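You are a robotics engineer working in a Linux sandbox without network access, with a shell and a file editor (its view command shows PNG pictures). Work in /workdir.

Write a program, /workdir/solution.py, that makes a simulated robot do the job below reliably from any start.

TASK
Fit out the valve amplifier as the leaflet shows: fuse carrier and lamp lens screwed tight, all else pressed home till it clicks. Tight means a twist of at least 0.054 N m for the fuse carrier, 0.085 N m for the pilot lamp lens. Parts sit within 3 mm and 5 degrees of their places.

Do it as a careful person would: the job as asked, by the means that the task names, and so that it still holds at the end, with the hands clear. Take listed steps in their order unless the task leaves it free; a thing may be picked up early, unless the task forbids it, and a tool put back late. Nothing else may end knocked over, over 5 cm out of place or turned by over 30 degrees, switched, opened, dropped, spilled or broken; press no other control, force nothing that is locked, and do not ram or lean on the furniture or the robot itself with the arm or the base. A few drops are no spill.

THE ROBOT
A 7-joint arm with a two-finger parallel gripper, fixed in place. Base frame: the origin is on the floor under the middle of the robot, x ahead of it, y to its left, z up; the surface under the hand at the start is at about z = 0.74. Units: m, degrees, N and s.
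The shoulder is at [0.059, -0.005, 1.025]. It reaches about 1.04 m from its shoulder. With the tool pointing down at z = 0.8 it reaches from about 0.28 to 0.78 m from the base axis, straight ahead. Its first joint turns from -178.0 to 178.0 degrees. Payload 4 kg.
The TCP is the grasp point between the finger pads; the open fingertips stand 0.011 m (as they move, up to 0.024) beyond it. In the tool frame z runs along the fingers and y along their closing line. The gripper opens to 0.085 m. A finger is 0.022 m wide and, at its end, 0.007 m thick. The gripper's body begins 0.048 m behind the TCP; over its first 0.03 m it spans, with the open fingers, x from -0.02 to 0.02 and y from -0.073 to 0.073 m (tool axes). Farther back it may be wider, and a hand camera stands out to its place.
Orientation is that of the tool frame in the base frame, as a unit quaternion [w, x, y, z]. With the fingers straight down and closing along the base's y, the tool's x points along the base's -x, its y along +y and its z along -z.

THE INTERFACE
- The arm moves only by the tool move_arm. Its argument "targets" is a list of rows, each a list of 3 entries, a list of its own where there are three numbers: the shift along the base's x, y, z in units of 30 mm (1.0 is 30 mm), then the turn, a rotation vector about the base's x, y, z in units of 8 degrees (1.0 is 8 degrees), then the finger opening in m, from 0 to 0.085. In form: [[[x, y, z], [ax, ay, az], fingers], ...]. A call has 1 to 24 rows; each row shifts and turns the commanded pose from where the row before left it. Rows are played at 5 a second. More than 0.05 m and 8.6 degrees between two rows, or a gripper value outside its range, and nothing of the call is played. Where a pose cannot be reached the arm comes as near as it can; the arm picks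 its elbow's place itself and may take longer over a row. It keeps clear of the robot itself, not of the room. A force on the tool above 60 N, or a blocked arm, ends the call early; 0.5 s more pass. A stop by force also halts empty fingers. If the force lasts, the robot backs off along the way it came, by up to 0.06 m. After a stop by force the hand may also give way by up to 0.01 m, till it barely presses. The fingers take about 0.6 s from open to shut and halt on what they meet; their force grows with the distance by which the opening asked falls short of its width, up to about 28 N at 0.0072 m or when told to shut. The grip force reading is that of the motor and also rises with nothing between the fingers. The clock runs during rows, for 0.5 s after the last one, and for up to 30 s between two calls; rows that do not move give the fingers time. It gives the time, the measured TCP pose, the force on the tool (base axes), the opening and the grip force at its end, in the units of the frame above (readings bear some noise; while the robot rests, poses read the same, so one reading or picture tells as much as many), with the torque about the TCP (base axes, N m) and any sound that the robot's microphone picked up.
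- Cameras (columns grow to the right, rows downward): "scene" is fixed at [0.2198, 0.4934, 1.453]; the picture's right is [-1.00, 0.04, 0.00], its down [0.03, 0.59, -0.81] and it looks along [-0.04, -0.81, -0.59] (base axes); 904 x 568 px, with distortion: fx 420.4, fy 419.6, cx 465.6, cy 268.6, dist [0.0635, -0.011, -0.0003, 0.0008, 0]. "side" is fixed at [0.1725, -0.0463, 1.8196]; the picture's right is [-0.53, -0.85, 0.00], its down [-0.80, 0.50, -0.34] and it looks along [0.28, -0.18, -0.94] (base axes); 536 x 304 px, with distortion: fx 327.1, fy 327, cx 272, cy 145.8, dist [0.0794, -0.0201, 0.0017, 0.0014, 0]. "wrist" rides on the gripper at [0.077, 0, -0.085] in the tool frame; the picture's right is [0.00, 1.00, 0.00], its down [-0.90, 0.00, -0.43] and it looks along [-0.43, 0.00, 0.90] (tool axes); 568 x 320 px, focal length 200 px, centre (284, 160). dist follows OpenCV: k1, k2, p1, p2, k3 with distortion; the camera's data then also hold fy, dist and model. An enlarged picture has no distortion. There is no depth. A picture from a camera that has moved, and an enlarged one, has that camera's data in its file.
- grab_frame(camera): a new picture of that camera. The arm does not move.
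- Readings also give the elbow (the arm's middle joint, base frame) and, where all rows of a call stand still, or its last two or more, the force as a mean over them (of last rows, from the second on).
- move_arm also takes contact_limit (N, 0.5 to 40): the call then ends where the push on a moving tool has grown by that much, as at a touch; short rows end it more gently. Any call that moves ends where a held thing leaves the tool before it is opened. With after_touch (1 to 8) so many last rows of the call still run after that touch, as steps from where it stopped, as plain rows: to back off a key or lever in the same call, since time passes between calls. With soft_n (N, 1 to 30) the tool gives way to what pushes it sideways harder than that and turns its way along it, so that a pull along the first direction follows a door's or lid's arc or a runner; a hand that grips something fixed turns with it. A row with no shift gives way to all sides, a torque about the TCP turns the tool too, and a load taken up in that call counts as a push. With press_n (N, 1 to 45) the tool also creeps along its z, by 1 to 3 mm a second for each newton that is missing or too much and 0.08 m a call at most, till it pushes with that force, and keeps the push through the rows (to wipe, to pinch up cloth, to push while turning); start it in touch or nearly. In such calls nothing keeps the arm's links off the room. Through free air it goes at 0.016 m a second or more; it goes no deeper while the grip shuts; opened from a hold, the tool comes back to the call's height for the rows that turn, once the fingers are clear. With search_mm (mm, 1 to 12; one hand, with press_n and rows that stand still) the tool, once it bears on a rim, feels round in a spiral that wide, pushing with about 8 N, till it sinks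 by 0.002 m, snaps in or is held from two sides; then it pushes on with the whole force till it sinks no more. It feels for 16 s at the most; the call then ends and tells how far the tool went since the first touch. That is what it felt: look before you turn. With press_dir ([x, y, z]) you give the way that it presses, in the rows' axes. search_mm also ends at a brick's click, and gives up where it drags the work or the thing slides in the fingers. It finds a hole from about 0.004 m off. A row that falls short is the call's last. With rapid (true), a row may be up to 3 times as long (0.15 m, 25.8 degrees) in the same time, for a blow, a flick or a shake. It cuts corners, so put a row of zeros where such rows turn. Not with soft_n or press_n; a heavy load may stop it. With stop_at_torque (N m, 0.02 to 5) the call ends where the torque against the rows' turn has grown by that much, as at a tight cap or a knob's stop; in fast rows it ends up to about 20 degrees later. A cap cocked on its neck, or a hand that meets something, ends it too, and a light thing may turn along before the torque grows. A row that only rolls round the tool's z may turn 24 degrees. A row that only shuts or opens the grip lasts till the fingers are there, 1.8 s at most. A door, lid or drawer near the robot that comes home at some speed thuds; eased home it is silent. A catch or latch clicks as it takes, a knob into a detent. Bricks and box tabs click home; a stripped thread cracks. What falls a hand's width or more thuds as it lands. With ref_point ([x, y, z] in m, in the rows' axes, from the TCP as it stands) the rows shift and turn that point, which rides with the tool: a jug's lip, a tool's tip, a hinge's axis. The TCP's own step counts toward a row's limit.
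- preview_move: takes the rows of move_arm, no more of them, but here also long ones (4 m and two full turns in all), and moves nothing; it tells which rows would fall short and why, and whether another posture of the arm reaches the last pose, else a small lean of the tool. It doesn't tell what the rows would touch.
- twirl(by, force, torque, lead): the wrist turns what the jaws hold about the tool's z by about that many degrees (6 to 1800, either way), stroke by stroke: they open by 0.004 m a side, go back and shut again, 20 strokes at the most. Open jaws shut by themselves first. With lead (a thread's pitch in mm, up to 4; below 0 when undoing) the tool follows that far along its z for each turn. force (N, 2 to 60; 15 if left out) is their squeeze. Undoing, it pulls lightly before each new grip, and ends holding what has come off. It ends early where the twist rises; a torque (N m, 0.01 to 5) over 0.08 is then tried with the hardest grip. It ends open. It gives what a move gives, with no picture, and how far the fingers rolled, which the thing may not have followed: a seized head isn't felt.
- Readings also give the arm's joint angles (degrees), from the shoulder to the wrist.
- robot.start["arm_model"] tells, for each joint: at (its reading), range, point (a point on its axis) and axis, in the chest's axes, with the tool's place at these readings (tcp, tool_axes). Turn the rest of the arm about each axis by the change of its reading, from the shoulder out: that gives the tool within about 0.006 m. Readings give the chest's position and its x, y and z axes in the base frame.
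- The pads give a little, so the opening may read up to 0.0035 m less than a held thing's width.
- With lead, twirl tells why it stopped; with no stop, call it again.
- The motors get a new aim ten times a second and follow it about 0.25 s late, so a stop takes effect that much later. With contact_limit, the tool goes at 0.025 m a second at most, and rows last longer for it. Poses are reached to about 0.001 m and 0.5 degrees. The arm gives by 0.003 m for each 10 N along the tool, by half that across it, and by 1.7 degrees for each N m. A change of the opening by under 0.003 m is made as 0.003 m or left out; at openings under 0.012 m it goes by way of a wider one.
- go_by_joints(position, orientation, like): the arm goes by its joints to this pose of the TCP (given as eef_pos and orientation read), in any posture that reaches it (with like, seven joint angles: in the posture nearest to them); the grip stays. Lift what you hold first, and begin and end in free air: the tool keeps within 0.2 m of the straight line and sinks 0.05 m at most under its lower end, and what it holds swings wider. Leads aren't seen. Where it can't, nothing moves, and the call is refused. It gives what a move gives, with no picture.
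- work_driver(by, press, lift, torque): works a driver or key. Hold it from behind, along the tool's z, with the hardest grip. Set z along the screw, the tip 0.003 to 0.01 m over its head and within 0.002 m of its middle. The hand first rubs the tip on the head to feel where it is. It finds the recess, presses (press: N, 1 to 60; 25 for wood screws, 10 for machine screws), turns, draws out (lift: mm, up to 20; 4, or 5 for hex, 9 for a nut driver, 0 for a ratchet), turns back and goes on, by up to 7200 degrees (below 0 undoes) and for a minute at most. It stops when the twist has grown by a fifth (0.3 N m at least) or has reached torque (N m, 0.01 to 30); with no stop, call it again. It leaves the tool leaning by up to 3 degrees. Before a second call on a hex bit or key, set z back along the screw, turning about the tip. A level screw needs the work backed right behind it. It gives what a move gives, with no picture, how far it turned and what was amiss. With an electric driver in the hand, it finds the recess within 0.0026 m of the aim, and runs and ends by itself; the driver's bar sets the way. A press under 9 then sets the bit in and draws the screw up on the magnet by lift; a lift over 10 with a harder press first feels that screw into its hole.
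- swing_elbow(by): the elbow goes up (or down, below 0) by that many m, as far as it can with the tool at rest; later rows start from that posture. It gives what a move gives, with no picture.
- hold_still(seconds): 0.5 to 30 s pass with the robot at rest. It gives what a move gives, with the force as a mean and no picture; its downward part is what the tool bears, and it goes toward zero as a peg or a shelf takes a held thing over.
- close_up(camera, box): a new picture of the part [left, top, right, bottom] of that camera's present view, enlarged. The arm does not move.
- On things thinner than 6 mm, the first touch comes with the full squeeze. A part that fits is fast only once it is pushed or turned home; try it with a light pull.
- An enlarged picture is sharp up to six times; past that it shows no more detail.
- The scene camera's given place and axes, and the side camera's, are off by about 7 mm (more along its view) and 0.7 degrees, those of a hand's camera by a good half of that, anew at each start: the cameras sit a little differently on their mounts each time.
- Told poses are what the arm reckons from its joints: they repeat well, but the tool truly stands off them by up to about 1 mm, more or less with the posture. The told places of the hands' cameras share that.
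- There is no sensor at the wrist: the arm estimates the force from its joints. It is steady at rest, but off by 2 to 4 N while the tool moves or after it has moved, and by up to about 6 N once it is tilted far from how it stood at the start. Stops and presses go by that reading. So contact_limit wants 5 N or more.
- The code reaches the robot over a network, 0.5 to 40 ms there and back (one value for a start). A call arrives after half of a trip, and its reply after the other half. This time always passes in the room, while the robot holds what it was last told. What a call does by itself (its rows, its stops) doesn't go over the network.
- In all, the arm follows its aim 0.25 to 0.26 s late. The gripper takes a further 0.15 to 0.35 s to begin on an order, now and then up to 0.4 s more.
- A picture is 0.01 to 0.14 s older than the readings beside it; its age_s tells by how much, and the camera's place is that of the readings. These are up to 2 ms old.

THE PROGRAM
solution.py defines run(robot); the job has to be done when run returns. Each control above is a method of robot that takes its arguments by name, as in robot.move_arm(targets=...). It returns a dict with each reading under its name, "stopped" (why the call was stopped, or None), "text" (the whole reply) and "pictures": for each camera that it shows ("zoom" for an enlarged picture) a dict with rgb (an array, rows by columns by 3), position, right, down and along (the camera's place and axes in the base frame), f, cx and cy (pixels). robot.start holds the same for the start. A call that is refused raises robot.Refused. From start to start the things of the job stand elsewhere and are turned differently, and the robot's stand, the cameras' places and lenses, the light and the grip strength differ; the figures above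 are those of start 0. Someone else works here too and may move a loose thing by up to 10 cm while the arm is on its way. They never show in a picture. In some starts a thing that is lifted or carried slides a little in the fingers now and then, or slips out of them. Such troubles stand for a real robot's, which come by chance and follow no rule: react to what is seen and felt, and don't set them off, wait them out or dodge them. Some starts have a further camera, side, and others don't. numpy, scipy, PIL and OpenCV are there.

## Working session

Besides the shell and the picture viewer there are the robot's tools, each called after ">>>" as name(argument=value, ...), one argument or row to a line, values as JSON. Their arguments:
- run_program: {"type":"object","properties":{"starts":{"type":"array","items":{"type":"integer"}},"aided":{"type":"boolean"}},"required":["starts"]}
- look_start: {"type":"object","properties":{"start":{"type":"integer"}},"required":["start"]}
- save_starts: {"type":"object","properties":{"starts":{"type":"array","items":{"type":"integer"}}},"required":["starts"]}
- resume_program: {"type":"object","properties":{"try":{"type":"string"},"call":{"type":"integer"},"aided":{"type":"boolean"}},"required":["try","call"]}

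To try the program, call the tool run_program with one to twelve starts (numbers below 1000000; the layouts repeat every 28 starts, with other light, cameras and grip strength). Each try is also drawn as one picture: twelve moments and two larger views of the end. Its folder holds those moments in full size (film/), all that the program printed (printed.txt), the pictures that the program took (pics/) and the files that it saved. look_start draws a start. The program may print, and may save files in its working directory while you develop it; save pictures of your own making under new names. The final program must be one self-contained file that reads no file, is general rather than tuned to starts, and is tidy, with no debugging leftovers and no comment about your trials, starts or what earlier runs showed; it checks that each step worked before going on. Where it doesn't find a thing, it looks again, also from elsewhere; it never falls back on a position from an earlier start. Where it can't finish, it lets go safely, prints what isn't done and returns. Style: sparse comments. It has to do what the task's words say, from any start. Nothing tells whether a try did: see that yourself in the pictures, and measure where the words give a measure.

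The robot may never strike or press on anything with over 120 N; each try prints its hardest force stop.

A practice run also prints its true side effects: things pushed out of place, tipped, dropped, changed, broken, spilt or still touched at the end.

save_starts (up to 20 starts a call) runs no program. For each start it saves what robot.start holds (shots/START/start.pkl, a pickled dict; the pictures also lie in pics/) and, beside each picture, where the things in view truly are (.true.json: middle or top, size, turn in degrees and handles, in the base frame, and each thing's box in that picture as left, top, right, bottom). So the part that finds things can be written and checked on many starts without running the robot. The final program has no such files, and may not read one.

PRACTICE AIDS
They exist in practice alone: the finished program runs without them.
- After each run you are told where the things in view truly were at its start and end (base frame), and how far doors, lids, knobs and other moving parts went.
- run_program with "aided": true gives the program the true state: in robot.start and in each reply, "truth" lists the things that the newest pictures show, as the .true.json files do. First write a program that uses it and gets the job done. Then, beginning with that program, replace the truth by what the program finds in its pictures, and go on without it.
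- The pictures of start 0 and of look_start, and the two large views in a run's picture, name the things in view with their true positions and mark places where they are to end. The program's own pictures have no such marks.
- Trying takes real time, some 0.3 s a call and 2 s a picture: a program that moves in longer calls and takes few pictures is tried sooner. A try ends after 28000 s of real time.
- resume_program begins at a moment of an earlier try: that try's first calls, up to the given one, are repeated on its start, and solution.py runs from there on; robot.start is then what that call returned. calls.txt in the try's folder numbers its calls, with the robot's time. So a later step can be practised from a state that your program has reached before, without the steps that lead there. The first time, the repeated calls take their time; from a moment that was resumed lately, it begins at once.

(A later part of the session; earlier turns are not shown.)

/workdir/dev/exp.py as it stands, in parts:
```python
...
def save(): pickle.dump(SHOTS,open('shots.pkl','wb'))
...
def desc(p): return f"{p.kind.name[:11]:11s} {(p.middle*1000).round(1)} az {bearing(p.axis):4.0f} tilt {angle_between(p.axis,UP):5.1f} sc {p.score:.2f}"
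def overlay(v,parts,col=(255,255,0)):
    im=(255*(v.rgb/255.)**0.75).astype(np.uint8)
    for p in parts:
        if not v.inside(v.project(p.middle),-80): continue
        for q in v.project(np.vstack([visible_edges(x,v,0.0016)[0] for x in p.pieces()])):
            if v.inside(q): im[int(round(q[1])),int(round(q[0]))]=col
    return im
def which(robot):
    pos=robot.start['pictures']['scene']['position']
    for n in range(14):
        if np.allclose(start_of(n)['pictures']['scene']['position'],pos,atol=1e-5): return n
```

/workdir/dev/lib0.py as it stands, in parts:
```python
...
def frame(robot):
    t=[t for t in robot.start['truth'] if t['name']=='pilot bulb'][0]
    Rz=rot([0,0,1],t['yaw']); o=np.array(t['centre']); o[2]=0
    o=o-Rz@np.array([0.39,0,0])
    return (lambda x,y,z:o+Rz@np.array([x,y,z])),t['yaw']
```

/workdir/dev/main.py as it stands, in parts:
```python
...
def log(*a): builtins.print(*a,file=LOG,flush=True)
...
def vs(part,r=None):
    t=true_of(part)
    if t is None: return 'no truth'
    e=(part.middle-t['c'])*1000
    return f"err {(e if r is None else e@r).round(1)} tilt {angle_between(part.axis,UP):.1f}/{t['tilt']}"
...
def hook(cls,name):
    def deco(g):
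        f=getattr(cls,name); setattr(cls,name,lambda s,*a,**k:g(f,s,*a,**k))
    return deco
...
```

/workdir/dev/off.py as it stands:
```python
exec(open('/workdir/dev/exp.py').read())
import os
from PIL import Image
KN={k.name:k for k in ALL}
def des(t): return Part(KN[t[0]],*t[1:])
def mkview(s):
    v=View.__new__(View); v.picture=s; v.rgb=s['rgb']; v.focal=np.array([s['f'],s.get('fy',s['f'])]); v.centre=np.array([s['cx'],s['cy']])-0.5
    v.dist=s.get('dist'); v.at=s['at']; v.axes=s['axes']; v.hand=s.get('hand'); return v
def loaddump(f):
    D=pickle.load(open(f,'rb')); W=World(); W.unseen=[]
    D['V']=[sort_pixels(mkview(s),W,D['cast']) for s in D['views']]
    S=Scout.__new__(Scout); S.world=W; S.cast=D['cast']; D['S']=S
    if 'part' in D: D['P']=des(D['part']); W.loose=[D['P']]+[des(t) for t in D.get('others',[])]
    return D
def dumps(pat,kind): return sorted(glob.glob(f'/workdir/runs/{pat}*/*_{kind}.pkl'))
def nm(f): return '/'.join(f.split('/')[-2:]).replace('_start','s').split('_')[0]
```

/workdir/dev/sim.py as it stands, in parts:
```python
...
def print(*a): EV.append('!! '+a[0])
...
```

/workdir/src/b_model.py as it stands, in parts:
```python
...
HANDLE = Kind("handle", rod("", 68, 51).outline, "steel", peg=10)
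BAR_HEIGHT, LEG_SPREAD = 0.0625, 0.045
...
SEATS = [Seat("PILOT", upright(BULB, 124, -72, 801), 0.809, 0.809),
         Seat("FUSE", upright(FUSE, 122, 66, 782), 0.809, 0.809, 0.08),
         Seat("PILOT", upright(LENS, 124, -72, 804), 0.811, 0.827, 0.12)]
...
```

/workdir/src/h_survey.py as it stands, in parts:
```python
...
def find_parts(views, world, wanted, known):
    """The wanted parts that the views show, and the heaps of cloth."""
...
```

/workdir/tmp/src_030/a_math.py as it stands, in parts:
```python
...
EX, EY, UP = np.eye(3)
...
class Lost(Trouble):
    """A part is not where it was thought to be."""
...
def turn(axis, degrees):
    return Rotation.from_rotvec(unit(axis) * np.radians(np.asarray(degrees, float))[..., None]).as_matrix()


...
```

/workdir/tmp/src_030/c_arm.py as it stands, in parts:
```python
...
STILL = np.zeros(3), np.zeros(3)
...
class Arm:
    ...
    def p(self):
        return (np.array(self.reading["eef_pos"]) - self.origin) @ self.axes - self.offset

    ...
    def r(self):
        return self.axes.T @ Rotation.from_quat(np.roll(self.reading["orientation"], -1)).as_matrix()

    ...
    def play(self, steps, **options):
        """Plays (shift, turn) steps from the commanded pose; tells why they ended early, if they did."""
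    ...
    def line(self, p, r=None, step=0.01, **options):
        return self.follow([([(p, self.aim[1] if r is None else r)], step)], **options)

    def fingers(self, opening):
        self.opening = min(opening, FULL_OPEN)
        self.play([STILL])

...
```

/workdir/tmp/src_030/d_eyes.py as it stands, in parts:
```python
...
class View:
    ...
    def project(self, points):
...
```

```bash
cd /workdir; grep -n "def overlay" -A14 src/*.py dev/*.py | head -30; cat > dev/t51.py <<'E'
exec(open('/workdir/dev/off.py').read())
rows=[]
for f in sys.argv[1:]:
    D=loaddump(f); W=D['S'].world; known=[des(t) for t in D['fitted']]; wanted=[KN[n] for n in D['wanted']]
    found=[p for p in find_parts(D['V'],W,wanted,known)[0] if p.kind is HANDLE]; print([desc(p) for p in found])
    c=found[0].middle; ims=[]
    for v in sorted(D['V'],key=lambda v:np.linalg.norm(v.project(c)-v.centre)/300+np.linalg.norm(v.at-c)/0.2)[:4]:
        im=overlay(v,found); k=im.shape[1]/v.rgb.shape[1]; x,y=v.project(c)*k; h=0.085*v.focal[0]*k/np.linalg.norm(v.at-c)
        ims.append(np.array(Image.fromarray(im).crop((x-h,y-h*.8,x+h,y+h*.8)).resize((400,320),Image.LANCZOS)))
    rows.append(np.hstack(ims))
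Image.fromarray(np.vstack(rows)).save('/workdir/tmp/a.png')
E
python3 dev/t51.py runs/018_start33/084_survey.pkl runs/018_start33/085_survey.pkl runs/018_start33/092_survey.pkl
```

```text
dev/exp.py:61:def overlay(v,parts,col=(255,255,0)):
dev/exp.py-62-    im=(255*(v.rgb/255.)**0.75).astype(np.uint8)
dev/exp.py-63-    for p in parts:
dev/exp.py-64-        if not v.inside(v.project(p.middle),-80): continue
dev/exp.py-65-        for q in v.project(np.vstack([visible_edges(x,v,0.0016)[0] for x in p.pieces()])):
dev/exp.py-66-            if v.inside(q): im[int(round(q[1])),int(round(q[0]))]=col
dev/exp.py-67-    return im
dev/exp.py-68-def which(robot):
dev/exp.py-69-    pos=robot.start['pictures']['scene']['position']
dev/exp.py-70-    for n in range(14):
dev/exp.py-71-        if np.allclose(start_of(n)['pictures']['scene']['position'],pos,atol=1e-5): return n
['handle      [317.5  13.5 792.5] az  179 tilt   1.3 sc 0.40', 'handle      [278.1  27.9 774. ] az   13 tilt  89.5 sc 0.27']
['handle      [317.1   8.3 793. ] az -108 tilt   2.0 sc 0.41', 'handle      [278.1  28.1 774.6] az   11 tilt  91.5 sc 0.37']
['handle      [-177.4  -28.   815.7] az   58 tilt  26.1 sc 0.45']
```

View /workdir/tmp/a.png

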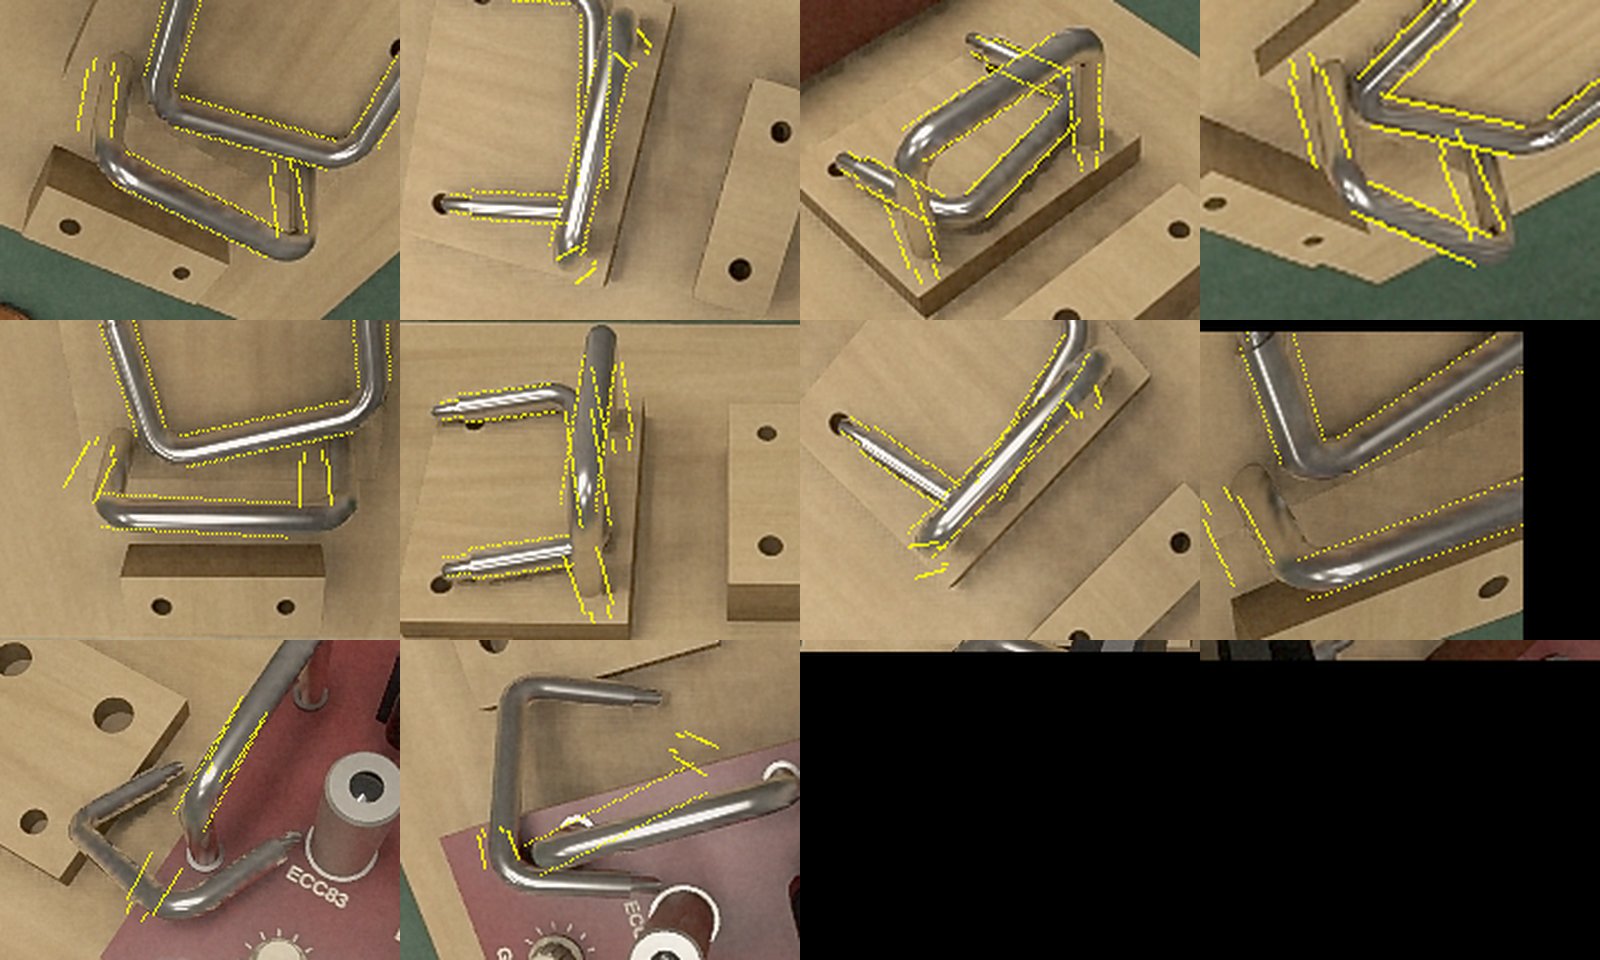

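```bash
cd /workdir; cat src/c_arm.py | sed -n '/^class Arm/,$p'; cat dev/stub.sh dev/cfg.json; cmp dev/hooks.py dev/hooks_base.py
```

```text
class Arm:
    """The robot's controls, with poses in the bench frame."""

    def __init__(self, robot):
        self.robot = robot
        self.reading = robot.start
        self.opening = FULL_OPEN
        self.snapped = False
        self.load = None  # the held part, in the tool frame
        self.origin, self.axes = np.zeros(3), np.eye(3)
        self.offset = np.zeros(3)  # of the hand's own reckoning from the camera's
        self.aim = self.p, self.r
        self.set_bench(np.zeros(3), 0.0)

    def set_bench(self, origin, yaw):
        p, r = self.origin + self.axes @ self.aim[0], self.axes @ self.aim[1]
        self.origin, self.yaw, self.axes = np.asarray(origin, float), yaw, turn(UP, yaw)
        self.aim = (p - self.origin) @ self.axes, self.axes.T @ r
        start = self.robot.start
        points = np.array(start["arm_model"]["point"])
        shoulder = np.array(start["chest position"]) + [points[0, 0], points[0, 1], points[1, 2]]
        self.kin = Kinematics((shoulder - self.origin) @ self.axes, -yaw)

    @property
    def p(self):
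        return (np.array(self.reading["eef_pos"]) - self.origin) @ self.axes - self.offset

    @property
    def r(self):
        return self.axes.T @ Rotation.from_quat(np.roll(self.reading["orientation"], -1)).as_matrix()

    @property
    def q(self):
        return np.array(self.reading["joint angles"])

    @property
    def force(self):
        return np.array(self.reading.get("mean force", self.reading["force"])) @ self.axes

    @property
    def width(self):
        return self.reading["width"]

    def learn(self, p):
        """Takes note that a seat has drawn the tool to where the camera puts p."""
        change = 0.5 * (self.p - p).clip(-0.002, 0.002) * [1, 1, 0]
        self.offset = self.offset + change
        self.aim = self.aim[0] - change, self.aim[1]

    def ask(self, name, **arguments):
        try:
            reply = getattr(self.robot, name)(**arguments)
        except self.robot.Refused as refusal:
            raise Trouble(f"{name} was refused: {refusal}") from refusal
        self.snapped |= any(line.startswith("heard") and "snap" in line for line in reply["text"].split("\n"))
        return reply

    def call(self, name, **arguments):
        self.reading = self.ask(name, **arguments)
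        self.sync()
        return self.reading

    def sync(self):
        """Takes the measured pose for the commanded one, as it is in free air."""
        self.aim = self.p, self.r

    def play(self, steps, **options):
        """Plays (shift, turn) steps from the commanded pose; tells why they ended early, if they did."""
        for i in range(0, len(steps), 24):
            p, r = self.aim
            rows = []
            for shift, spin in steps[i:i + 24]:
                rows.append([(self.axes @ shift / 0.03).tolist(), (self.axes @ spin / 8).tolist(), float(self.opening)])
                p, r = p + shift, Rotation.from_rotvec(spin, degrees=True).as_matrix() @ r
            reply = self.call("move_arm", targets=rows, **options)
            if self.load is not None and self.width < 0.004:
                kind, self.load = self.load.kind, None
                raise Lost(f"the {kind.name} slipped out")
            if reply["stopped"] or "out of reach" in reply["text"]:
                return reply["stopped"] or "out of reach"
            if "press_n" not in options:
                self.aim = p, r
        return None

    def follow(self, legs, rest=1, **options):
        """Plays legs of poses and a step length one after the other, easing in and out of each."""
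        steps, (p, r) = [], self.aim
        for poses, step in legs:
            ps, rs = (np.array(x) for x in zip((p, r), *poses))
            spins = rotvec(rs[1:] @ np.swapaxes(rs[:-1], 1, 2))
            cost = np.maximum(np.linalg.norm(np.diff(ps, axis=0), axis=1) / step, np.linalg.norm(spins, axis=1) / 8.2)
            marks = np.r_[0, np.cumsum(cost + 1e-9)]
            paces = np.r_[0.5, np.ones(int(marks[-1])), 0.5] if marks[-1] > 0.5 else np.ones(1)
            for s in np.cumsum(paces) / paces.sum() * marks[-1]:
                i = min(np.searchsorted(marks, s) - 1, len(cost) - 1)
                t = (s - marks[i]) / (marks[i + 1] - marks[i])
                p_next = ps[i] + t * (ps[i + 1] - ps[i])
                r_next = Rotation.from_rotvec(t * spins[i], degrees=True).as_matrix() @ rs[i]
                steps.append((p_next - p, rotvec(r_next @ r.T)))
                p, r = p_next, r_next
        return self.play(steps + [STILL] * rest, **options)

    def line(self, p, r=None, step=0.01, **options):
        return self.follow([([(p, self.aim[1] if r is None else r)], step)], **options)

    def fingers(self, opening):
        self.opening = min(opening, FULL_OPEN)
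        self.play([STILL])

    def by_joints(self, p, r):
        quaternion = np.roll(Rotation.from_matrix(self.axes @ r).as_quat(), 1)
        return self.call("go_by_joints", position=(self.origin + self.axes @ p).tolist(),
                         orientation=quaternion.tolist(), like=self.kin.inverse(p, r)[0].tolist())


echo "exec(open('/workdir/dev/main.py').read())" > /workdir/solution.py
{"cached":0,"limit":4500,"same":4}
```

```bash
cd /workdir; cp dev/hooks_base.py dev/hooks.py; cat >> dev/hooks.py <<'E'
DONE=set()
def drop(s,spin,leg,tilt=0,down=0.004):
    arm=s.arm; h=s.held; pivot=h.foot+leg*LEG_SPREAD*h.frame[:,1]; r=turn(UP,spin)@turn(h.frame[:,0],tilt*leg)
    arm.line(pivot+r@(arm.p-pivot)-down*UP,r@arm.r,step=0.004,contact_limit=6); arm.load=None; arm.fingers(0.03); arm.play([STILL]*4); arm.line(arm.p+0.05*UP); arm.fingers(0)
    log('  DROPPED',spin,leg,tilt); raise Lost('(test drop)')
PLAN={0:('take',8,1,6),1:('take',-10,-1,6),2:('seat',8,1,6),4:('seat',-10,-1,6),6:('take',25,1,6),8:('take',0,1,15),9:('seat',0,1,12),10:('take',3,-1,0),12:('seat',3,-1,0),13:('seat',-25,1,6)}
@hook(Hands,'take')
def _(f,s,part,pick):
    f(s,part,pick); k=PLAN[which(SPY)]
    if part.kind is HANDLE and k[0]=='take' and not DONE and (which(SPY)%4<2 or SEATS[17] not in SPY.F.open_seats): DONE.add(1); drop(s,*k[1:],down=0.008)
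@hook(Hands,'hover')
def _(f,s,*a):
    b=f(s,*a); k=PLAN[which(SPY)]
    if s.arm.load is not None and k[0]=='seat' and not DONE and (which(SPY)%4<2 or SEATS[17] not in SPY.F.open_seats): DONE.add(1); drop(s,*k[1:],down=0.012)
    return b
E
echo '{"cached":1,"limit":1500,"same":4,"seats":[17,18]}' > dev/cfg.json; sh dev/stub.sh
```

```text
(no output)
```

>>> run_program(
  starts=[0,1,2,4,6,8,9,10,12,13],
  aided=true,
)

```text
start 0: the program ran to its end; ended at 269 s after 128 calls; force stops 0; side effects: none; picture: runs/031_start0/film.png
truly, at the start (base frame, m): valve shield middle [0.677, 0.015, 0.754], turned 132.0 degrees; small valve middle [0.812, -0.027, 0.79], turned -135.0 degrees; valve shield middle [0.629, -0.002, 0.754], turned 106.0 degrees; small valve middle [0.765, -0.074, 0.79], turned -135.0 degrees; fluted knob middle [0.349, -0.325, 0.749], turned 139.0 degrees; valve shield middle [0.819, 0.045, 0.763], turned 70.0 degrees; black-based power valve middle [0.823, -0.266, 0.769], turned -118.0 degrees; black-based power valve middle [0.778, -0.226, 0.769], turned -56.0 degrees; small valve middle [0.718, -0.12, 0.79], turned -135.0 degrees; brown-based rectifier valve middle [0.815, -0.123, 0.804], turned -135.0 degrees; fuse carrier middle [0.273, -0.652, 0.756], turned -41.0 degrees; pilot bulb middle [0.299, -0.61, 0.788], turned -135.0 degrees; fluted knob middle [0.169, -0.487, 0.749], turned -92.0 degrees; pilot lamp lens middle [0.214, -0.525, 0.769], turned -135.0 degrees; fluted knob middle [0.147, -0.557, 0.749], turned 1.0 degrees; fluted knob middle [0.238, -0.409, 0.749], turned -51.0 degrees
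truly, at the end (base frame, m): valve shield middle [0.677, 0.015, 0.754], turned 132.0 degrees; small valve middle [0.812, -0.027, 0.79], turned -135.0 degrees; valve shield middle [0.629, -0.002, 0.754], turned 106.0 degrees; small valve middle [0.765, -0.074, 0.79], turned -135.0 degrees; fluted knob middle [0.349, -0.325, 0.749], turned 139.0 degrees; valve shield middle [0.819, 0.045, 0.763], turned 70.0 degrees; black-based power valve middle [0.823, -0.266, 0.769], turned -118.0 degrees; black-based power valve middle [0.778, -0.226, 0.769], turned -56.0 degrees; small valve middle [0.718, -0.12, 0.79], turned -135.0 degrees; brown-based rectifier valve middle [0.815, -0.123, 0.804], turned -135.0 degrees; fuse carrier middle [0.273, -0.652, 0.756], turned -41.0 degrees; pilot bulb middle [0.299, -0.61, 0.788], turned -135.0 degrees; fluted knob middle [0.169, -0.487, 0.749], turned -92.0 degrees; pilot lamp lens middle [0.214, -0.525, 0.769], turned -135.0 degrees; fluted knob middle [0.147, -0.557, 0.749], turned 1.0 degrees; fluted knob middle [0.238, -0.409, 0.749], turned -51.0 degrees
17 open; {'handle, left grommets: (test drop)': 1}

start 1: the program ran to its end; ended at 264 s after 132 calls; force stops 0; side effects: none; picture: runs/031_start1/film.png
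truly, at the start (base frame, m): valve shield middle [0.728, 0.081, 0.754], turned -147.0 degrees; small valve middle [0.812, -0.027, 0.79], turned -135.0 degrees; valve shield middle [0.764, 0.02, 0.784], turned -135.0 degrees; small valve middle [0.765, -0.074, 0.79], turned -135.0 degrees; fluted knob middle [0.16, -0.467, 0.749], turned -43.0 degrees; valve shield middle [0.55, 0.016, 0.754], turned 139.0 degrees; black-based power valve middle [0.954, -0.08, 0.755], turned 29.0 degrees; black-based power valve middle [0.676, -0.141, 0.77], turned 132.0 degrees; small valve middle [0.718, -0.12, 0.79], turned -135.0 degrees; brown-based rectifier valve middle [0.571, -0.069, 0.758], turned 153.0 degrees; fuse carrier middle [0.342, -0.653, 0.778], turned -135.0 degrees; pilot bulb middle [0.299, -0.61, 0.788], turned -135.0 degrees; fluted knob middle [0.239, -0.419, 0.749], turned -71.0 degrees; pilot lamp lens middle [0.344, -0.426, 0.769], turned 41.0 degrees; fluted knob middle [0.264, -0.394, 0.75], turned 14.0 degrees; fluted knob middle [0.33, -0.337, 0.749], turned -35.0 degrees
truly, at the end (base frame, m): valve shield middle [0.728, 0.081, 0.754], turned -147.0 degrees; small valve middle [0.812, -0.027, 0.79], turned -135.0 degrees; valve shield middle [0.764, 0.02, 0.784], turned -135.0 degrees; small valve middle [0.765, -0.074, 0.79], turned -135.0 degrees; fluted knob middle [0.16, -0.467, 0.749], turned -43.0 degrees; valve shield middle [0.55, 0.016, 0.754], turned 139.0 degrees; black-based power valve middle [0.954, -0.08, 0.755], turned 29.0 degrees; black-based power valve middle [0.674, -0.143, 0.769], turned -151.0 degrees; small valve middle [0.718, -0.12, 0.79], turned -135.0 degrees; brown-based rectifier valve middle [0.571, -0.069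, 0.758], turned 153.0 degrees; fuse carrier middle [0.342, -0.653, 0.778], turned -135.0 degrees; pilot bulb middle [0.299, -0.61, 0.788], turned -135.0 degrees; fluted knob middle [0.239, -0.419, 0.749], turned -71.0 degrees; pilot lamp lens middle [0.344, -0.426, 0.769], turned 41.0 degrees; fluted knob middle [0.264, -0.394, 0.75], turned 14.0 degrees; fluted knob middle [0.33, -0.337, 0.749], turned -35.0 degrees
17 open; {'handle, left grommets: (test drop)': 1}

start 2: the program ran to its end; ended at 272 s after 134 calls; force stops 0; side effects: none; picture: runs/031_start2/film.png
truly, at the start (base frame, m): valve shield middle [0.214, 0.6, 0.784], turned -45.0 degrees; small valve middle [0.168, 0.741, 0.79], turned -45.0 degrees; valve shield middle [0.146, 0.531, 0.754], turned -89.0 degrees; small valve middle [0.215, 0.694, 0.79], turned -45.0 degrees; fluted knob middle [0.493, 0.243, 0.749], turned 156.0 degrees; valve shield middle [0.046, 0.644, 0.754], turned 104.0 degrees; black-based power valve middle [0.218, 0.791, 0.797], turned -45.0 degrees; black-based power valve middle [0.351, 0.673, 0.77], turned -133.0 degrees; small valve middle [0.262, 0.648, 0.79], turned -45.0 degrees; brown-based rectifier valve middle [0.264, 0.744, 0.804], turned -45.0 degrees; fuse carrier middle [0.77, 0.146, 0.749], turned -136.0 degrees; pilot bulb middle [0.752, 0.229, 0.788], turned -45.0 degrees; fluted knob middle [0.7, 0.075, 0.749], turned 47.0 degrees; pilot lamp lens middle [0.593, 0.13, 0.755], turned 89.0 degrees; fluted knob middle [0.55, 0.191, 0.749], turned -68.0 degrees; fluted knob middle [0.547, 0.272, 0.763], turned -109.0 degrees
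truly, at the end (base frame, m): valve shield middle [0.214, 0.6, 0.784], turned -45.0 degrees; small valve middle [0.168, 0.741, 0.79], turned -45.0 degrees; valve shield middle [0.146, 0.531, 0.754], turned -89.0 degrees; small valve middle [0.215, 0.694, 0.79], turned -45.0 degrees; fluted knob middle [0.493, 0.243, 0.749], turned 156.0 degrees; valve shield middle [0.046, 0.644, 0.754], turned 104.0 degrees; black-based power valve middle [0.218, 0.791, 0.797], turned -45.0 degrees; black-based power valve middle [0.353, 0.671, 0.769], turned -56.0 degrees; small valve middle [0.262, 0.648, 0.79], turned -45.0 degrees; brown-based rectifier valve middle [0.264, 0.744, 0.804], turned -45.0 degrees; fuse carrier middle [0.77, 0.146, 0.749], turned -136.0 degrees; pilot bulb middle [0.752, 0.229, 0.788], turned -45.0 degrees; fluted knob middle [0.7, 0.075, 0.749], turned 47.0 degrees; pilot lamp lens middle [0.593, 0.13, 0.755], turned 89.0 degrees; fluted knob middle [0.55, 0.191, 0.749], turned -68.0 degrees; fluted knob middle [0.547, 0.272, 0.763], turned -109.0 degrees
17 open; {'handle, right grommets: (test drop)': 1}

start 4: the program ran to its end; ended at 276 s after 138 calls; force stops 0; side effects: none; picture: runs/031_start4/film.png
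truly, at the start (base frame, m): valve shield middle [0.621, 0.023, 0.754], turned 120.0 degrees; small valve middle [0.812, -0.027, 0.79], turned -135.0 degrees; valve shield middle [0.67, 0.061, 0.754], turned 113.0 degrees; small valve middle [0.765, -0.074, 0.79], turned -135.0 degrees; fluted knob middle [0.206, -0.467, 0.749], turned -15.0 degrees; valve shield middle [0.642, -0.009, 0.754], turned 107.0 degrees; black-based power valve middle [1.002, -0.078, 0.755], turned 158.0 degrees; black-based power valve middle [0.677, -0.154, 0.77], turned 140.0 degrees; small valve middle [0.718, -0.12, 0.79], turned -135.0 degrees; brown-based rectifier valve middle [0.815, -0.123, 0.804], turned -135.0 degrees; fuse carrier middle [0.336, -0.743, 0.749], turned -110.0 degrees; pilot bulb middle [0.299, -0.61, 0.788], turned -135.0 degrees; fluted knob middle [0.276, -0.393, 0.749], turned -42.0 degrees; pilot lamp lens middle [0.197, -0.6, 0.755], turned -1.0 degrees; fluted knob middle [0.15, -0.549, 0.749], turned 152.0 degrees; fluted knob middle [0.346, -0.416, 0.763], turned 70.0 degrees
truly, at the end (base frame, m): valve shield middle [0.621, 0.023, 0.754], turned 120.0 degrees; small valve middle [0.812, -0.027, 0.79], turned -135.0 degrees; valve shield middle [0.67, 0.061, 0.754], turned 113.0 degrees; small valve middle [0.765, -0.074, 0.79], turned -135.0 degrees; fluted knob middle [0.206, -0.467, 0.749], turned -15.0 degrees; valve shield middle [0.642, -0.009, 0.754], turned 107.0 degrees; black-based power valve middle [1.002, -0.078, 0.755], turned 158.0 degrees; black-based power valve middle [0.676, -0.156, 0.769], turned -144.0 degrees; small valve middle [0.718, -0.12, 0.79], turned -135.0 degrees; brown-based rectifier valve middle [0.815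, -0.123, 0.804], turned -135.0 degrees; fuse carrier middle [0.336, -0.743, 0.749], turned -110.0 degrees; pilot bulb middle [0.299, -0.61, 0.788], turned -135.0 degrees; fluted knob middle [0.276, -0.393, 0.749], turned -42.0 degrees; pilot lamp lens middle [0.197, -0.6, 0.755], turned -1.0 degrees; fluted knob middle [0.15, -0.549, 0.749], turned 152.0 degrees; fluted knob middle [0.346, -0.416, 0.763], turned 70.0 degrees
17 open; {'handle, left grommets: (test drop)': 1}

start 6: the program ran to its end; ended at 380 s after 178 calls; force stops 0; side effects: none; picture: runs/031_start6/film.png
truly, at the start (base frame, m): valve shield middle [0.652, -0.071, 0.754], turned 77.0 degrees; small valve middle [0.812, -0.098, 0.79], turned -135.0 degrees; valve shield middle [0.682, -0.026, 0.754], turned 105.0 degrees; small valve middle [0.765, -0.144, 0.79], turned -135.0 degrees; fluted knob middle [0.36, -0.537, 0.763], turned 118.0 degrees; valve shield middle [0.718, -0.097, 0.784], turned -135.0 degrees; black-based power valve middle [0.607, -0.196, 0.769], turned -29.0 degrees; black-based power valve middle [0.775, -0.301, 0.769], turned -78.0 degrees; small valve middle [0.718, -0.191, 0.79], turned -135.0 degrees; brown-based rectifier valve middle [0.815, -0.194, 0.804], turned -135.0 degrees; fuse carrier middle [0.492, -0.664, 0.763], turned -91.0 degrees; pilot bulb middle [0.299, -0.681, 0.788], turned -135.0 degrees; fluted knob middle [0.193, -0.476, 0.749], turned -120.0 degrees; pilot lamp lens middle [0.25, -0.501, 0.755], turned 31.0 degrees; fluted knob middle [0.298, -0.395, 0.749], turned -149.0 degrees; fluted knob middle [0.229, -0.451, 0.749], turned 167.0 degrees
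truly, at the end (base frame, m): valve shield middle [0.652, -0.071, 0.754], turned 77.0 degrees; small valve middle [0.812, -0.098, 0.79], turned -135.0 degrees; valve shield middle [0.682, -0.026, 0.754], turned 105.0 degrees; small valve middle [0.765, -0.144, 0.79], turned -135.0 degrees; fluted knob middle [0.36, -0.537, 0.763], turned 118.0 degrees; valve shield middle [0.718, -0.097, 0.784], turned -135.0 degrees; black-based power valve middle [0.607, -0.196, 0.769], turned -29.0 degrees; black-based power valve middle [0.775, -0.301, 0.769], turned -78.0 degrees; small valve middle [0.718, -0.191, 0.79], turned -135.0 degrees; brown-based rectifier valve middle [0.815, -0.194, 0.804], turned -135.0 degrees; fuse carrier middle [0.492, -0.664, 0.763], turned -91.0 degrees; fluted knob middle [0.193, -0.476, 0.749], turned -120.0 degrees; pilot lamp lens middle [0.25, -0.501, 0.755], turned 31.0 degrees; fluted knob middle [0.298, -0.395, 0.749], turned -149.0 degrees; fluted knob middle [0.229, -0.451, 0.749], turned 167.0 degrees; fluted knob middle [0.157, -0.606, 0.755], turned 174.0 degrees
17 open; {'handle, right grommets: (test drop)': 1}

start 8: the program ran to its end; ended at 255 s after 128 calls; force stops 0; side effects: none; picture: runs/031_start8/film.png
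truly, at the start (base frame, m): valve shield middle [0.713, 0.059, 0.754], turned -53.0 degrees; small valve middle [0.812, -0.027, 0.79], turned -135.0 degrees; valve shield middle [0.645, -0.011, 0.754], turned 12.0 degrees; small valve middle [0.765, -0.074, 0.79], turned -135.0 degrees; fluted knob middle [0.277, -0.382, 0.749], turned -64.0 degrees; valve shield middle [0.612, -0.023, 0.754], turned 179.0 degrees; black-based power valve middle [0.861, -0.076, 0.797], turned -135.0 degrees; black-based power valve middle [0.768, -0.17, 0.797], turned -135.0 degrees; small valve middle [0.718, -0.12, 0.79], turned -135.0 degrees; brown-based rectifier valve middle [0.815, -0.123, 0.804], turned -135.0 degrees; fuse carrier middle [0.32, -0.73, 0.749], turned -56.0 degrees; pilot bulb middle [0.299, -0.61, 0.788], turned -135.0 degrees; fluted knob middle [0.234, -0.457, 0.755], turned 142.0 degrees; pilot lamp lens middle [0.193, -0.603, 0.755], turned -74.0 degrees; fluted knob middle [0.343, -0.438, 0.763], turned 147.0 degrees; fluted knob middle [0.122, -0.487, 0.749], turned 23.0 degrees
truly, at the end (base frame, m): valve shield middle [0.713, 0.059, 0.754], turned -53.0 degrees; small valve middle [0.812, -0.027, 0.79], turned -135.0 degrees; valve shield middle [0.645, -0.011, 0.754], turned 12.0 degrees; small valve middle [0.765, -0.074, 0.79], turned -135.0 degrees; fluted knob middle [0.277, -0.382, 0.749], turned -64.0 degrees; valve shield middle [0.612, -0.023, 0.754], turned 179.0 degrees; black-based power valve middle [0.861, -0.076, 0.797], turned -135.0 degrees; black-based power valve middle [0.768, -0.17, 0.797], turned -135.0 degrees; small valve middle [0.718, -0.12, 0.79], turned -135.0 degrees; brown-based rectifier valve middle [0.815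, -0.123, 0.804], turned -135.0 degrees; fuse carrier middle [0.32, -0.73, 0.749], turned -56.0 degrees; pilot bulb middle [0.299, -0.61, 0.788], turned -135.0 degrees; fluted knob middle [0.234, -0.457, 0.755], turned 142.0 degrees; pilot lamp lens middle [0.193, -0.603, 0.755], turned -74.0 degrees; fluted knob middle [0.343, -0.438, 0.763], turned 147.0 degrees; fluted knob middle [0.122, -0.487, 0.749], turned 23.0 degrees
17 open; {'handle, left grommets: (test drop)': 1}

start 9: the program ran to its end; ended at 257 s after 128 calls; force stops 0; side effects: none; picture: runs/031_start9/film.png
truly, at the start (base frame, m): valve shield middle [0.629, -0.05, 0.754], turned 136.0 degrees; small valve middle [0.812, -0.027, 0.79], turned -135.0 degrees; valve shield middle [0.602, 0.014, 0.754], turned 140.0 degrees; small valve middle [0.765, -0.074, 0.79], turned -135.0 degrees; fluted knob middle [0.322, -0.291, 0.749], turned 2.0 degrees; valve shield middle [0.734, 0.107, 0.754], turned 45.0 degrees; black-based power valve middle [0.861, -0.076, 0.797], turned -135.0 degrees; black-based power valve middle [0.768, -0.17, 0.797], turned -135.0 degrees; small valve middle [0.718, -0.12, 0.79], turned -135.0 degrees; brown-based rectifier valve middle [0.815, -0.123, 0.804], turned -135.0 degrees; fuse carrier middle [0.252, -0.669, 0.749], turned 107.0 degrees; pilot bulb middle [0.299, -0.61, 0.788], turned -135.0 degrees; fluted knob middle [0.362, -0.451, 0.763], turned -43.0 degrees; pilot lamp lens middle [0.336, -0.392, 0.769], turned 30.0 degrees; fluted knob middle [0.157, -0.454, 0.749], turned 61.0 degrees; fluted knob middle [0.137, -0.519, 0.749], turned 143.0 degrees
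truly, at the end (base frame, m): valve shield middle [0.629, -0.05, 0.754], turned 136.0 degrees; small valve middle [0.812, -0.027, 0.79], turned -135.0 degrees; valve shield middle [0.602, 0.014, 0.754], turned 140.0 degrees; small valve middle [0.765, -0.074, 0.79], turned -135.0 degrees; fluted knob middle [0.322, -0.291, 0.749], turned 2.0 degrees; valve shield middle [0.734, 0.107, 0.754], turned 45.0 degrees; black-based power valve middle [0.861, -0.076, 0.797], turned -135.0 degrees; black-based power valve middle [0.768, -0.17, 0.797], turned -135.0 degrees; small valve middle [0.718, -0.12, 0.79], turned -135.0 degrees; brown-based rectifier valve middle [0.815, -0.123, 0.804], turned -135.0 degrees; fuse carrier middle [0.252, -0.669, 0.749], turned 107.0 degrees; pilot bulb middle [0.299, -0.61, 0.788], turned -135.0 degrees; fluted knob middle [0.362, -0.451, 0.763], turned -43.0 degrees; pilot lamp lens middle [0.336, -0.392, 0.769], turned 30.0 degrees; fluted knob middle [0.157, -0.454, 0.749], turned 61.0 degrees; fluted knob middle [0.137, -0.519, 0.749], turned 143.0 degrees
17 open; {'handle, left grommets: (test drop)': 1, '(press_on)': 1}

start 10: the program ran to its end; ended at 261 s after 132 calls; force stops 0; side effects: none; picture: runs/031_start10/film.png
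truly, at the start (base frame, m): valve shield middle [0.636, -0.108, 0.784], turned -135.0 degrees; small valve middle [0.776, -0.062, 0.79], turned -135.0 degrees; valve shield middle [0.656, 0.05, 0.754], turned -155.0 degrees; small valve middle [0.73, -0.109, 0.79], turned -135.0 degrees; fluted knob middle [0.207, -0.421, 0.749], turned 48.0 degrees; valve shield middle [0.581, -0.075, 0.754], turned 6.0 degrees; black-based power valve middle [0.678, -0.226, 0.791], turned 147.0 degrees; black-based power valve middle [0.744, -0.262, 0.769], turned -73.0 degrees; small valve middle [0.683, -0.156, 0.79], turned -135.0 degrees; brown-based rectifier valve middle [0.779, -0.158, 0.804], turned -135.0 degrees; fuse carrier middle [0.306, -0.688, 0.778], turned -135.0 degrees; pilot bulb middle [0.264, -0.646, 0.788], turned -135.0 degrees; fluted knob middle [0.088, -0.525, 0.749], turned 33.0 degrees; pilot lamp lens middle [0.122, -0.598, 0.755], turned -87.0 degrees; fluted knob middle [0.239, -0.45, 0.749], turned -159.0 degrees; fluted knob middle [0.164, -0.505, 0.749], turned 111.0 degrees
truly, at the end (base frame, m): valve shield middle [0.636, -0.108, 0.784], turned -135.0 degrees; small valve middle [0.776, -0.062, 0.79], turned -135.0 degrees; valve shield middle [0.656, 0.05, 0.754], turned -155.0 degrees; small valve middle [0.73, -0.109, 0.79], turned -135.0 degrees; fluted knob middle [0.207, -0.421, 0.749], turned 48.0 degrees; valve shield middle [0.581, -0.075, 0.754], turned 6.0 degrees; black-based power valve middle [0.678, -0.226, 0.791], turned 146.0 degrees; black-based power valve middle [0.744, -0.262, 0.769], turned -73.0 degrees; small valve middle [0.683, -0.156, 0.79], turned -135.0 degrees; brown-based rectifier valve middle [0.779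, -0.158, 0.804], turned -135.0 degrees; fuse carrier middle [0.306, -0.688, 0.778], turned -135.0 degrees; fluted knob middle [0.088, -0.525, 0.749], turned 33.0 degrees; pilot lamp lens middle [0.122, -0.598, 0.755], turned -87.0 degrees; fluted knob middle [0.239, -0.45, 0.749], turned -159.0 degrees; fluted knob middle [0.164, -0.505, 0.749], turned 111.0 degrees; fluted knob middle [0.322, -0.456, 0.763], turned -143.0 degrees
17 open; {'handle, right grommets: (test drop)': 1}

start 12: the program ran to its end; ended at 252 s after 126 calls; force stops 0; side effects: none; picture: runs/031_start12/film.png
truly, at the start (base frame, m): valve shield middle [0.6, -0.144, 0.784], turned -135.0 degrees; small valve middle [0.741, -0.098, 0.79], turned -135.0 degrees; valve shield middle [0.584, -0.013, 0.754], turned -31.0 degrees; small valve middle [0.694, -0.144, 0.79], turned -135.0 degrees; fluted knob middle [0.303, -0.518, 0.763], turned -4.0 degrees; valve shield middle [0.518, -0.121, 0.754], turned 171.0 degrees; black-based power valve middle [0.791, -0.147, 0.797], turned -135.0 degrees; black-based power valve middle [0.76, -0.353, 0.77], turned 140.0 degrees; small valve middle [0.648, -0.191, 0.79], turned -135.0 degrees; brown-based rectifier valve middle [0.928, -0.112, 0.758], turned -3.0 degrees; fuse carrier middle [0.207, -0.76, 0.749], turned -74.0 degrees; pilot bulb middle [0.228, -0.681, 0.788], turned -135.0 degrees; fluted knob middle [0.052, -0.571, 0.749], turned -92.0 degrees; pilot lamp lens middle [0.113, -0.559, 0.752], turned 35.0 degrees; fluted knob middle [0.142, -0.496, 0.749], turned -68.0 degrees; fluted knob middle [0.217, -0.381, 0.749], turned -108.0 degrees
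truly, at the end (base frame, m): valve shield middle [0.6, -0.144, 0.784], turned -135.0 degrees; small valve middle [0.741, -0.098, 0.79], turned -135.0 degrees; valve shield middle [0.584, -0.013, 0.754], turned -31.0 degrees; small valve middle [0.694, -0.144, 0.79], turned -135.0 degrees; fluted knob middle [0.303, -0.518, 0.763], turned -4.0 degrees; valve shield middle [0.518, -0.121, 0.754], turned 171.0 degrees; black-based power valve middle [0.791, -0.147, 0.797], turned -135.0 degrees; black-based power valve middle [0.758, -0.355, 0.769], turned -143.0 degrees; small valve middle [0.648, -0.191, 0.79], turned -135.0 degrees; brown-based rectifier valve middle [0.928, -0.112, 0.758], turned -3.0 degrees; fuse carrier middle [0.207, -0.76, 0.749], turned -74.0 degrees; pilot bulb middle [0.228, -0.681, 0.788], turned -135.0 degrees; fluted knob middle [0.052, -0.571, 0.749], turned -92.0 degrees; pilot lamp lens middle [0.113, -0.559, 0.752], turned 35.0 degrees; fluted knob middle [0.142, -0.496, 0.749], turned -68.0 degrees; fluted knob middle [0.217, -0.381, 0.749], turned -108.0 degrees
17 open; {'handle, left grommets: (test drop)': 1, '(press_on)': 1}

start 13: the program ran to its end; ended at 678 s after 307 calls; force stops 0; side effects: none; picture: runs/031_start13/film.png
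truly, at the start (base frame, m): valve shield middle [0.123, 0.619, 0.754], turned 150.0 degrees; small valve middle [0.168, 0.741, 0.79], turned -45.0 degrees; valve shield middle [0.07, 0.606, 0.754], turned -139.0 degrees; small valve middle [0.215, 0.694, 0.79], turned -45.0 degrees; fluted knob middle [0.517, 0.163, 0.749], turned -74.0 degrees; valve shield middle [0.052, 0.693, 0.754], turned -110.0 degrees; black-based power valve middle [0.369, 0.711, 0.769], turned 169.0 degrees; black-based power valve middle [0.409, 0.755, 0.769], turned -169.0 degrees; small valve middle [0.262, 0.648, 0.79], turned -45.0 degrees; brown-based rectifier valve middle [0.216, 0.518, 0.762], turned 166.0 degrees; fuse carrier middle [0.816, 0.202, 0.749], turned -4.0 degrees; pilot bulb middle [0.752, 0.229, 0.788], turned -45.0 degrees; fluted knob middle [0.488, 0.202, 0.749], turned -114.0 degrees; pilot lamp lens middle [0.53, 0.22, 0.755], turned -35.0 degrees; fluted knob middle [0.593, 0.119, 0.749], turned -78.0 degrees; fluted knob middle [0.63, 0.059, 0.749], turned -104.0 degrees
truly, at the end (base frame, m): valve shield middle [0.123, 0.619, 0.754], turned 150.0 degrees; small valve middle [0.168, 0.741, 0.79], turned -45.0 degrees; valve shield middle [0.07, 0.606, 0.754], turned -139.0 degrees; small valve middle [0.215, 0.694, 0.79], turned -45.0 degrees; fluted knob middle [0.517, 0.163, 0.749], turned -74.0 degrees; valve shield middle [0.052, 0.693, 0.754], turned -110.0 degrees; black-based power valve middle [0.367, 0.722, 0.77], turned 171.0 degrees; black-based power valve middle [0.409, 0.755, 0.769], turned -169.0 degrees; small valve middle [0.262, 0.648, 0.79], turned -45.0 degrees; brown-based rectifier valve middle [0.217, 0.517, 0.761], turned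 168.0 degrees; fuse carrier middle [0.816, 0.202, 0.749], turned -4.0 degrees; pilot bulb middle [0.752, 0.229, 0.788], turned -45.0 degrees; fluted knob middle [0.488, 0.202, 0.749], turned -114.0 degrees; pilot lamp lens middle [0.53, 0.22, 0.755], turned -35.0 degrees; fluted knob middle [0.593, 0.119, 0.749], turned -78.0 degrees; fluted knob middle [0.63, 0.059, 0.749], turned -104.0 degrees
18 open; {'handle, left grommets: (test drop)': 1, 'handle, left grommets: it does not stand in its seat': 1, 'handle, right grommets: a handle is not where it was': 1}
```

```bash
cd /workdir; cp tmp/solution_030.py solution.py; for n in 0 1 2 4 6 8 9 10 12 13; do echo "-- $n"; sed -n '/DROPPED/,$p' runs/031_start$n/log.txt | grep -E "examine|done|PRINT|put at" | grep -v "test drop" | sed 's/ no truth//; s/handle  *//' | cut -c1-130; done
```

```text
-- 0
  examine #4 [309.8  19.6 791.5] az  -27 tilt   0.0 sc 0.35 moved [-0.2 -0.4 -0.5] 0
  done #7
  examine #8 [249.3  16.  798.4] az  -33 tilt  11.8 sc 0.34 moved [-4.4  3.   0.5] 9
  done #11
-- 1
  examine #4 [249.1  19.6 793. ] az   11 tilt   0.0 sc 0.20 moved [-0.9 -0.4  1. ] 0
  done #7
  examine #8 [309.3  20.4 791.9] az  -37 tilt   0.0 sc 0.25 moved [-0.7  0.4 -0.1] 0
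  done #11
-- 2
  examine #9 [170.9   4.7 836.9] az   52 tilt  10.2 sc 0.27 moved [-5.8 -2.7 -1.6] 10
  done #12
-- 4
  examine #5 [-160.3   -5.4  836.6] az  -53 tilt  10.4 sc 0.26 moved [-3.  -7.3  2. ] 8
  done #8
  examine #9 [309.6  19.8 792.1] az  -29 tilt   0.0 sc 0.25 moved [-0.4 -0.2  0.1] 0
  done #12
-- 6
  examine #9 [342.6  26.3 782.2] az    6 tilt  74.1 sc 0.31 moved [ 1.1  0.2 -0.6] 3
  done #12
-- 8
  examine #4 [249.8  19.3 792.1] az   -5 tilt   0.0 sc 0.29 moved [-0.2 -0.7  0.1] 0
  done #7
  examine #8 [309.8  19.9 792.1] az   34 tilt   0.0 sc 0.33 moved [-0.2 -0.1  0.1] 0
  done #11
-- 9
  examine #5 [-165.8   -0.2  831.9] az  -54 tilt   0.0 sc 0.33 moved [ 0.2 -0.2  1.9] 0
PRINT (press_on)
  done #6
  examine #7 [310.6  19.6 792.2] az    5 tilt   0.0 sc 0.34 moved [ 0.6 -0.4  0.2] 0
  done #10
-- 10
  examine #8 [310.2  18.9 792. ] az  -15 tilt   0.0 sc 0.32 moved [ 0.2 -1.1 -0. ] 0
  done #11
-- 12
  examine #5 [-166.1   -0.2  831.7] az  129 tilt   0.0 sc 0.27 moved [-0.1 -0.2  1.7] 0
PRINT (press_on)
  done #6
  examine #7 [311.   19.9 790.8] az    1 tilt   0.0 sc 0.23 moved [ 1.  -0.1 -1.2] 0
  done #10
-- 13
  examine #5 [-170.1    4.1  828.4] az  174 tilt  31.2 sc 0.19 moved [ 4.8 -0.7 -0.5] 15
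  examine #8 [-197.3  -10.1  791.5] az  -25 tilt  41.4 sc 0.26 moved [ 0.2 -0.2 -0.8] 0
  examine #9 [-197.3  -10.1  791.5] az  -25 tilt  41.4 sc 0.26 moved [-31.1 -10.2 -33.6] 41
PRINT handle, left grommets: it does not stand in its seat
  examine #10 [309.9  20.3 792.3] az   12 tilt   0.0 sc 0.31 moved [-0.1  0.3  0.3] 0
  done #13
  examine #14 LOST [-197.3  -10.1  791.5] az  -25 tilt  41.4 sc 0.26
PRINT handle, right grommets: a is not where it was
```

```bash
cd /workdir; python3 dev/tile.py 031_start13 5,7,8,14 1500; grep -n "survey #\|^       handle" runs/031_start13/log.txt | cut -c1-120; cat dev/tile.py | head -20
```

```text
60:  survey #4 found 19/19
61:       handle      [310.  20. 792.] az    0 tilt   0.0 sc 0.44
62:       handle      [-174.9    4.7  828.9] az  161 tilt  16.6 sc 0.29
192:  survey #15 found 17/18
237:  survey #16 found 17/18
287:  survey #17 found 17/18
import sys,glob
from PIL import Image,ImageDraw
d=sys.argv[1]; d=glob.glob('/workdir/runs/'+d+'*')[-1] if not d.startswith('/') else d
W=int(sys.argv[3]) if len(sys.argv)>3 else 1704
ims=[]
for k in sys.argv[2].split(','):
    f=glob.glob(f'{d}/{int(k):03d}_*.jpg')[0]; im=Image.open(f); ImageDraw.Draw(im).text((4,4),f.split('/')[-1],fill=(0,255,255)); ims.append(im)
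x=y=0; out=Image.new('RGB',(1704,320*len(ims)))
for im in ims:
    if x+im.width>1704: x=0;y+=320
    out.paste(im,(x,y)); x+=im.width
out=out.crop((0,0,1704,y+320)); out.resize((W,out.height*W//1704),Image.LANCZOS).save('/workdir/tmp/a.png')
```

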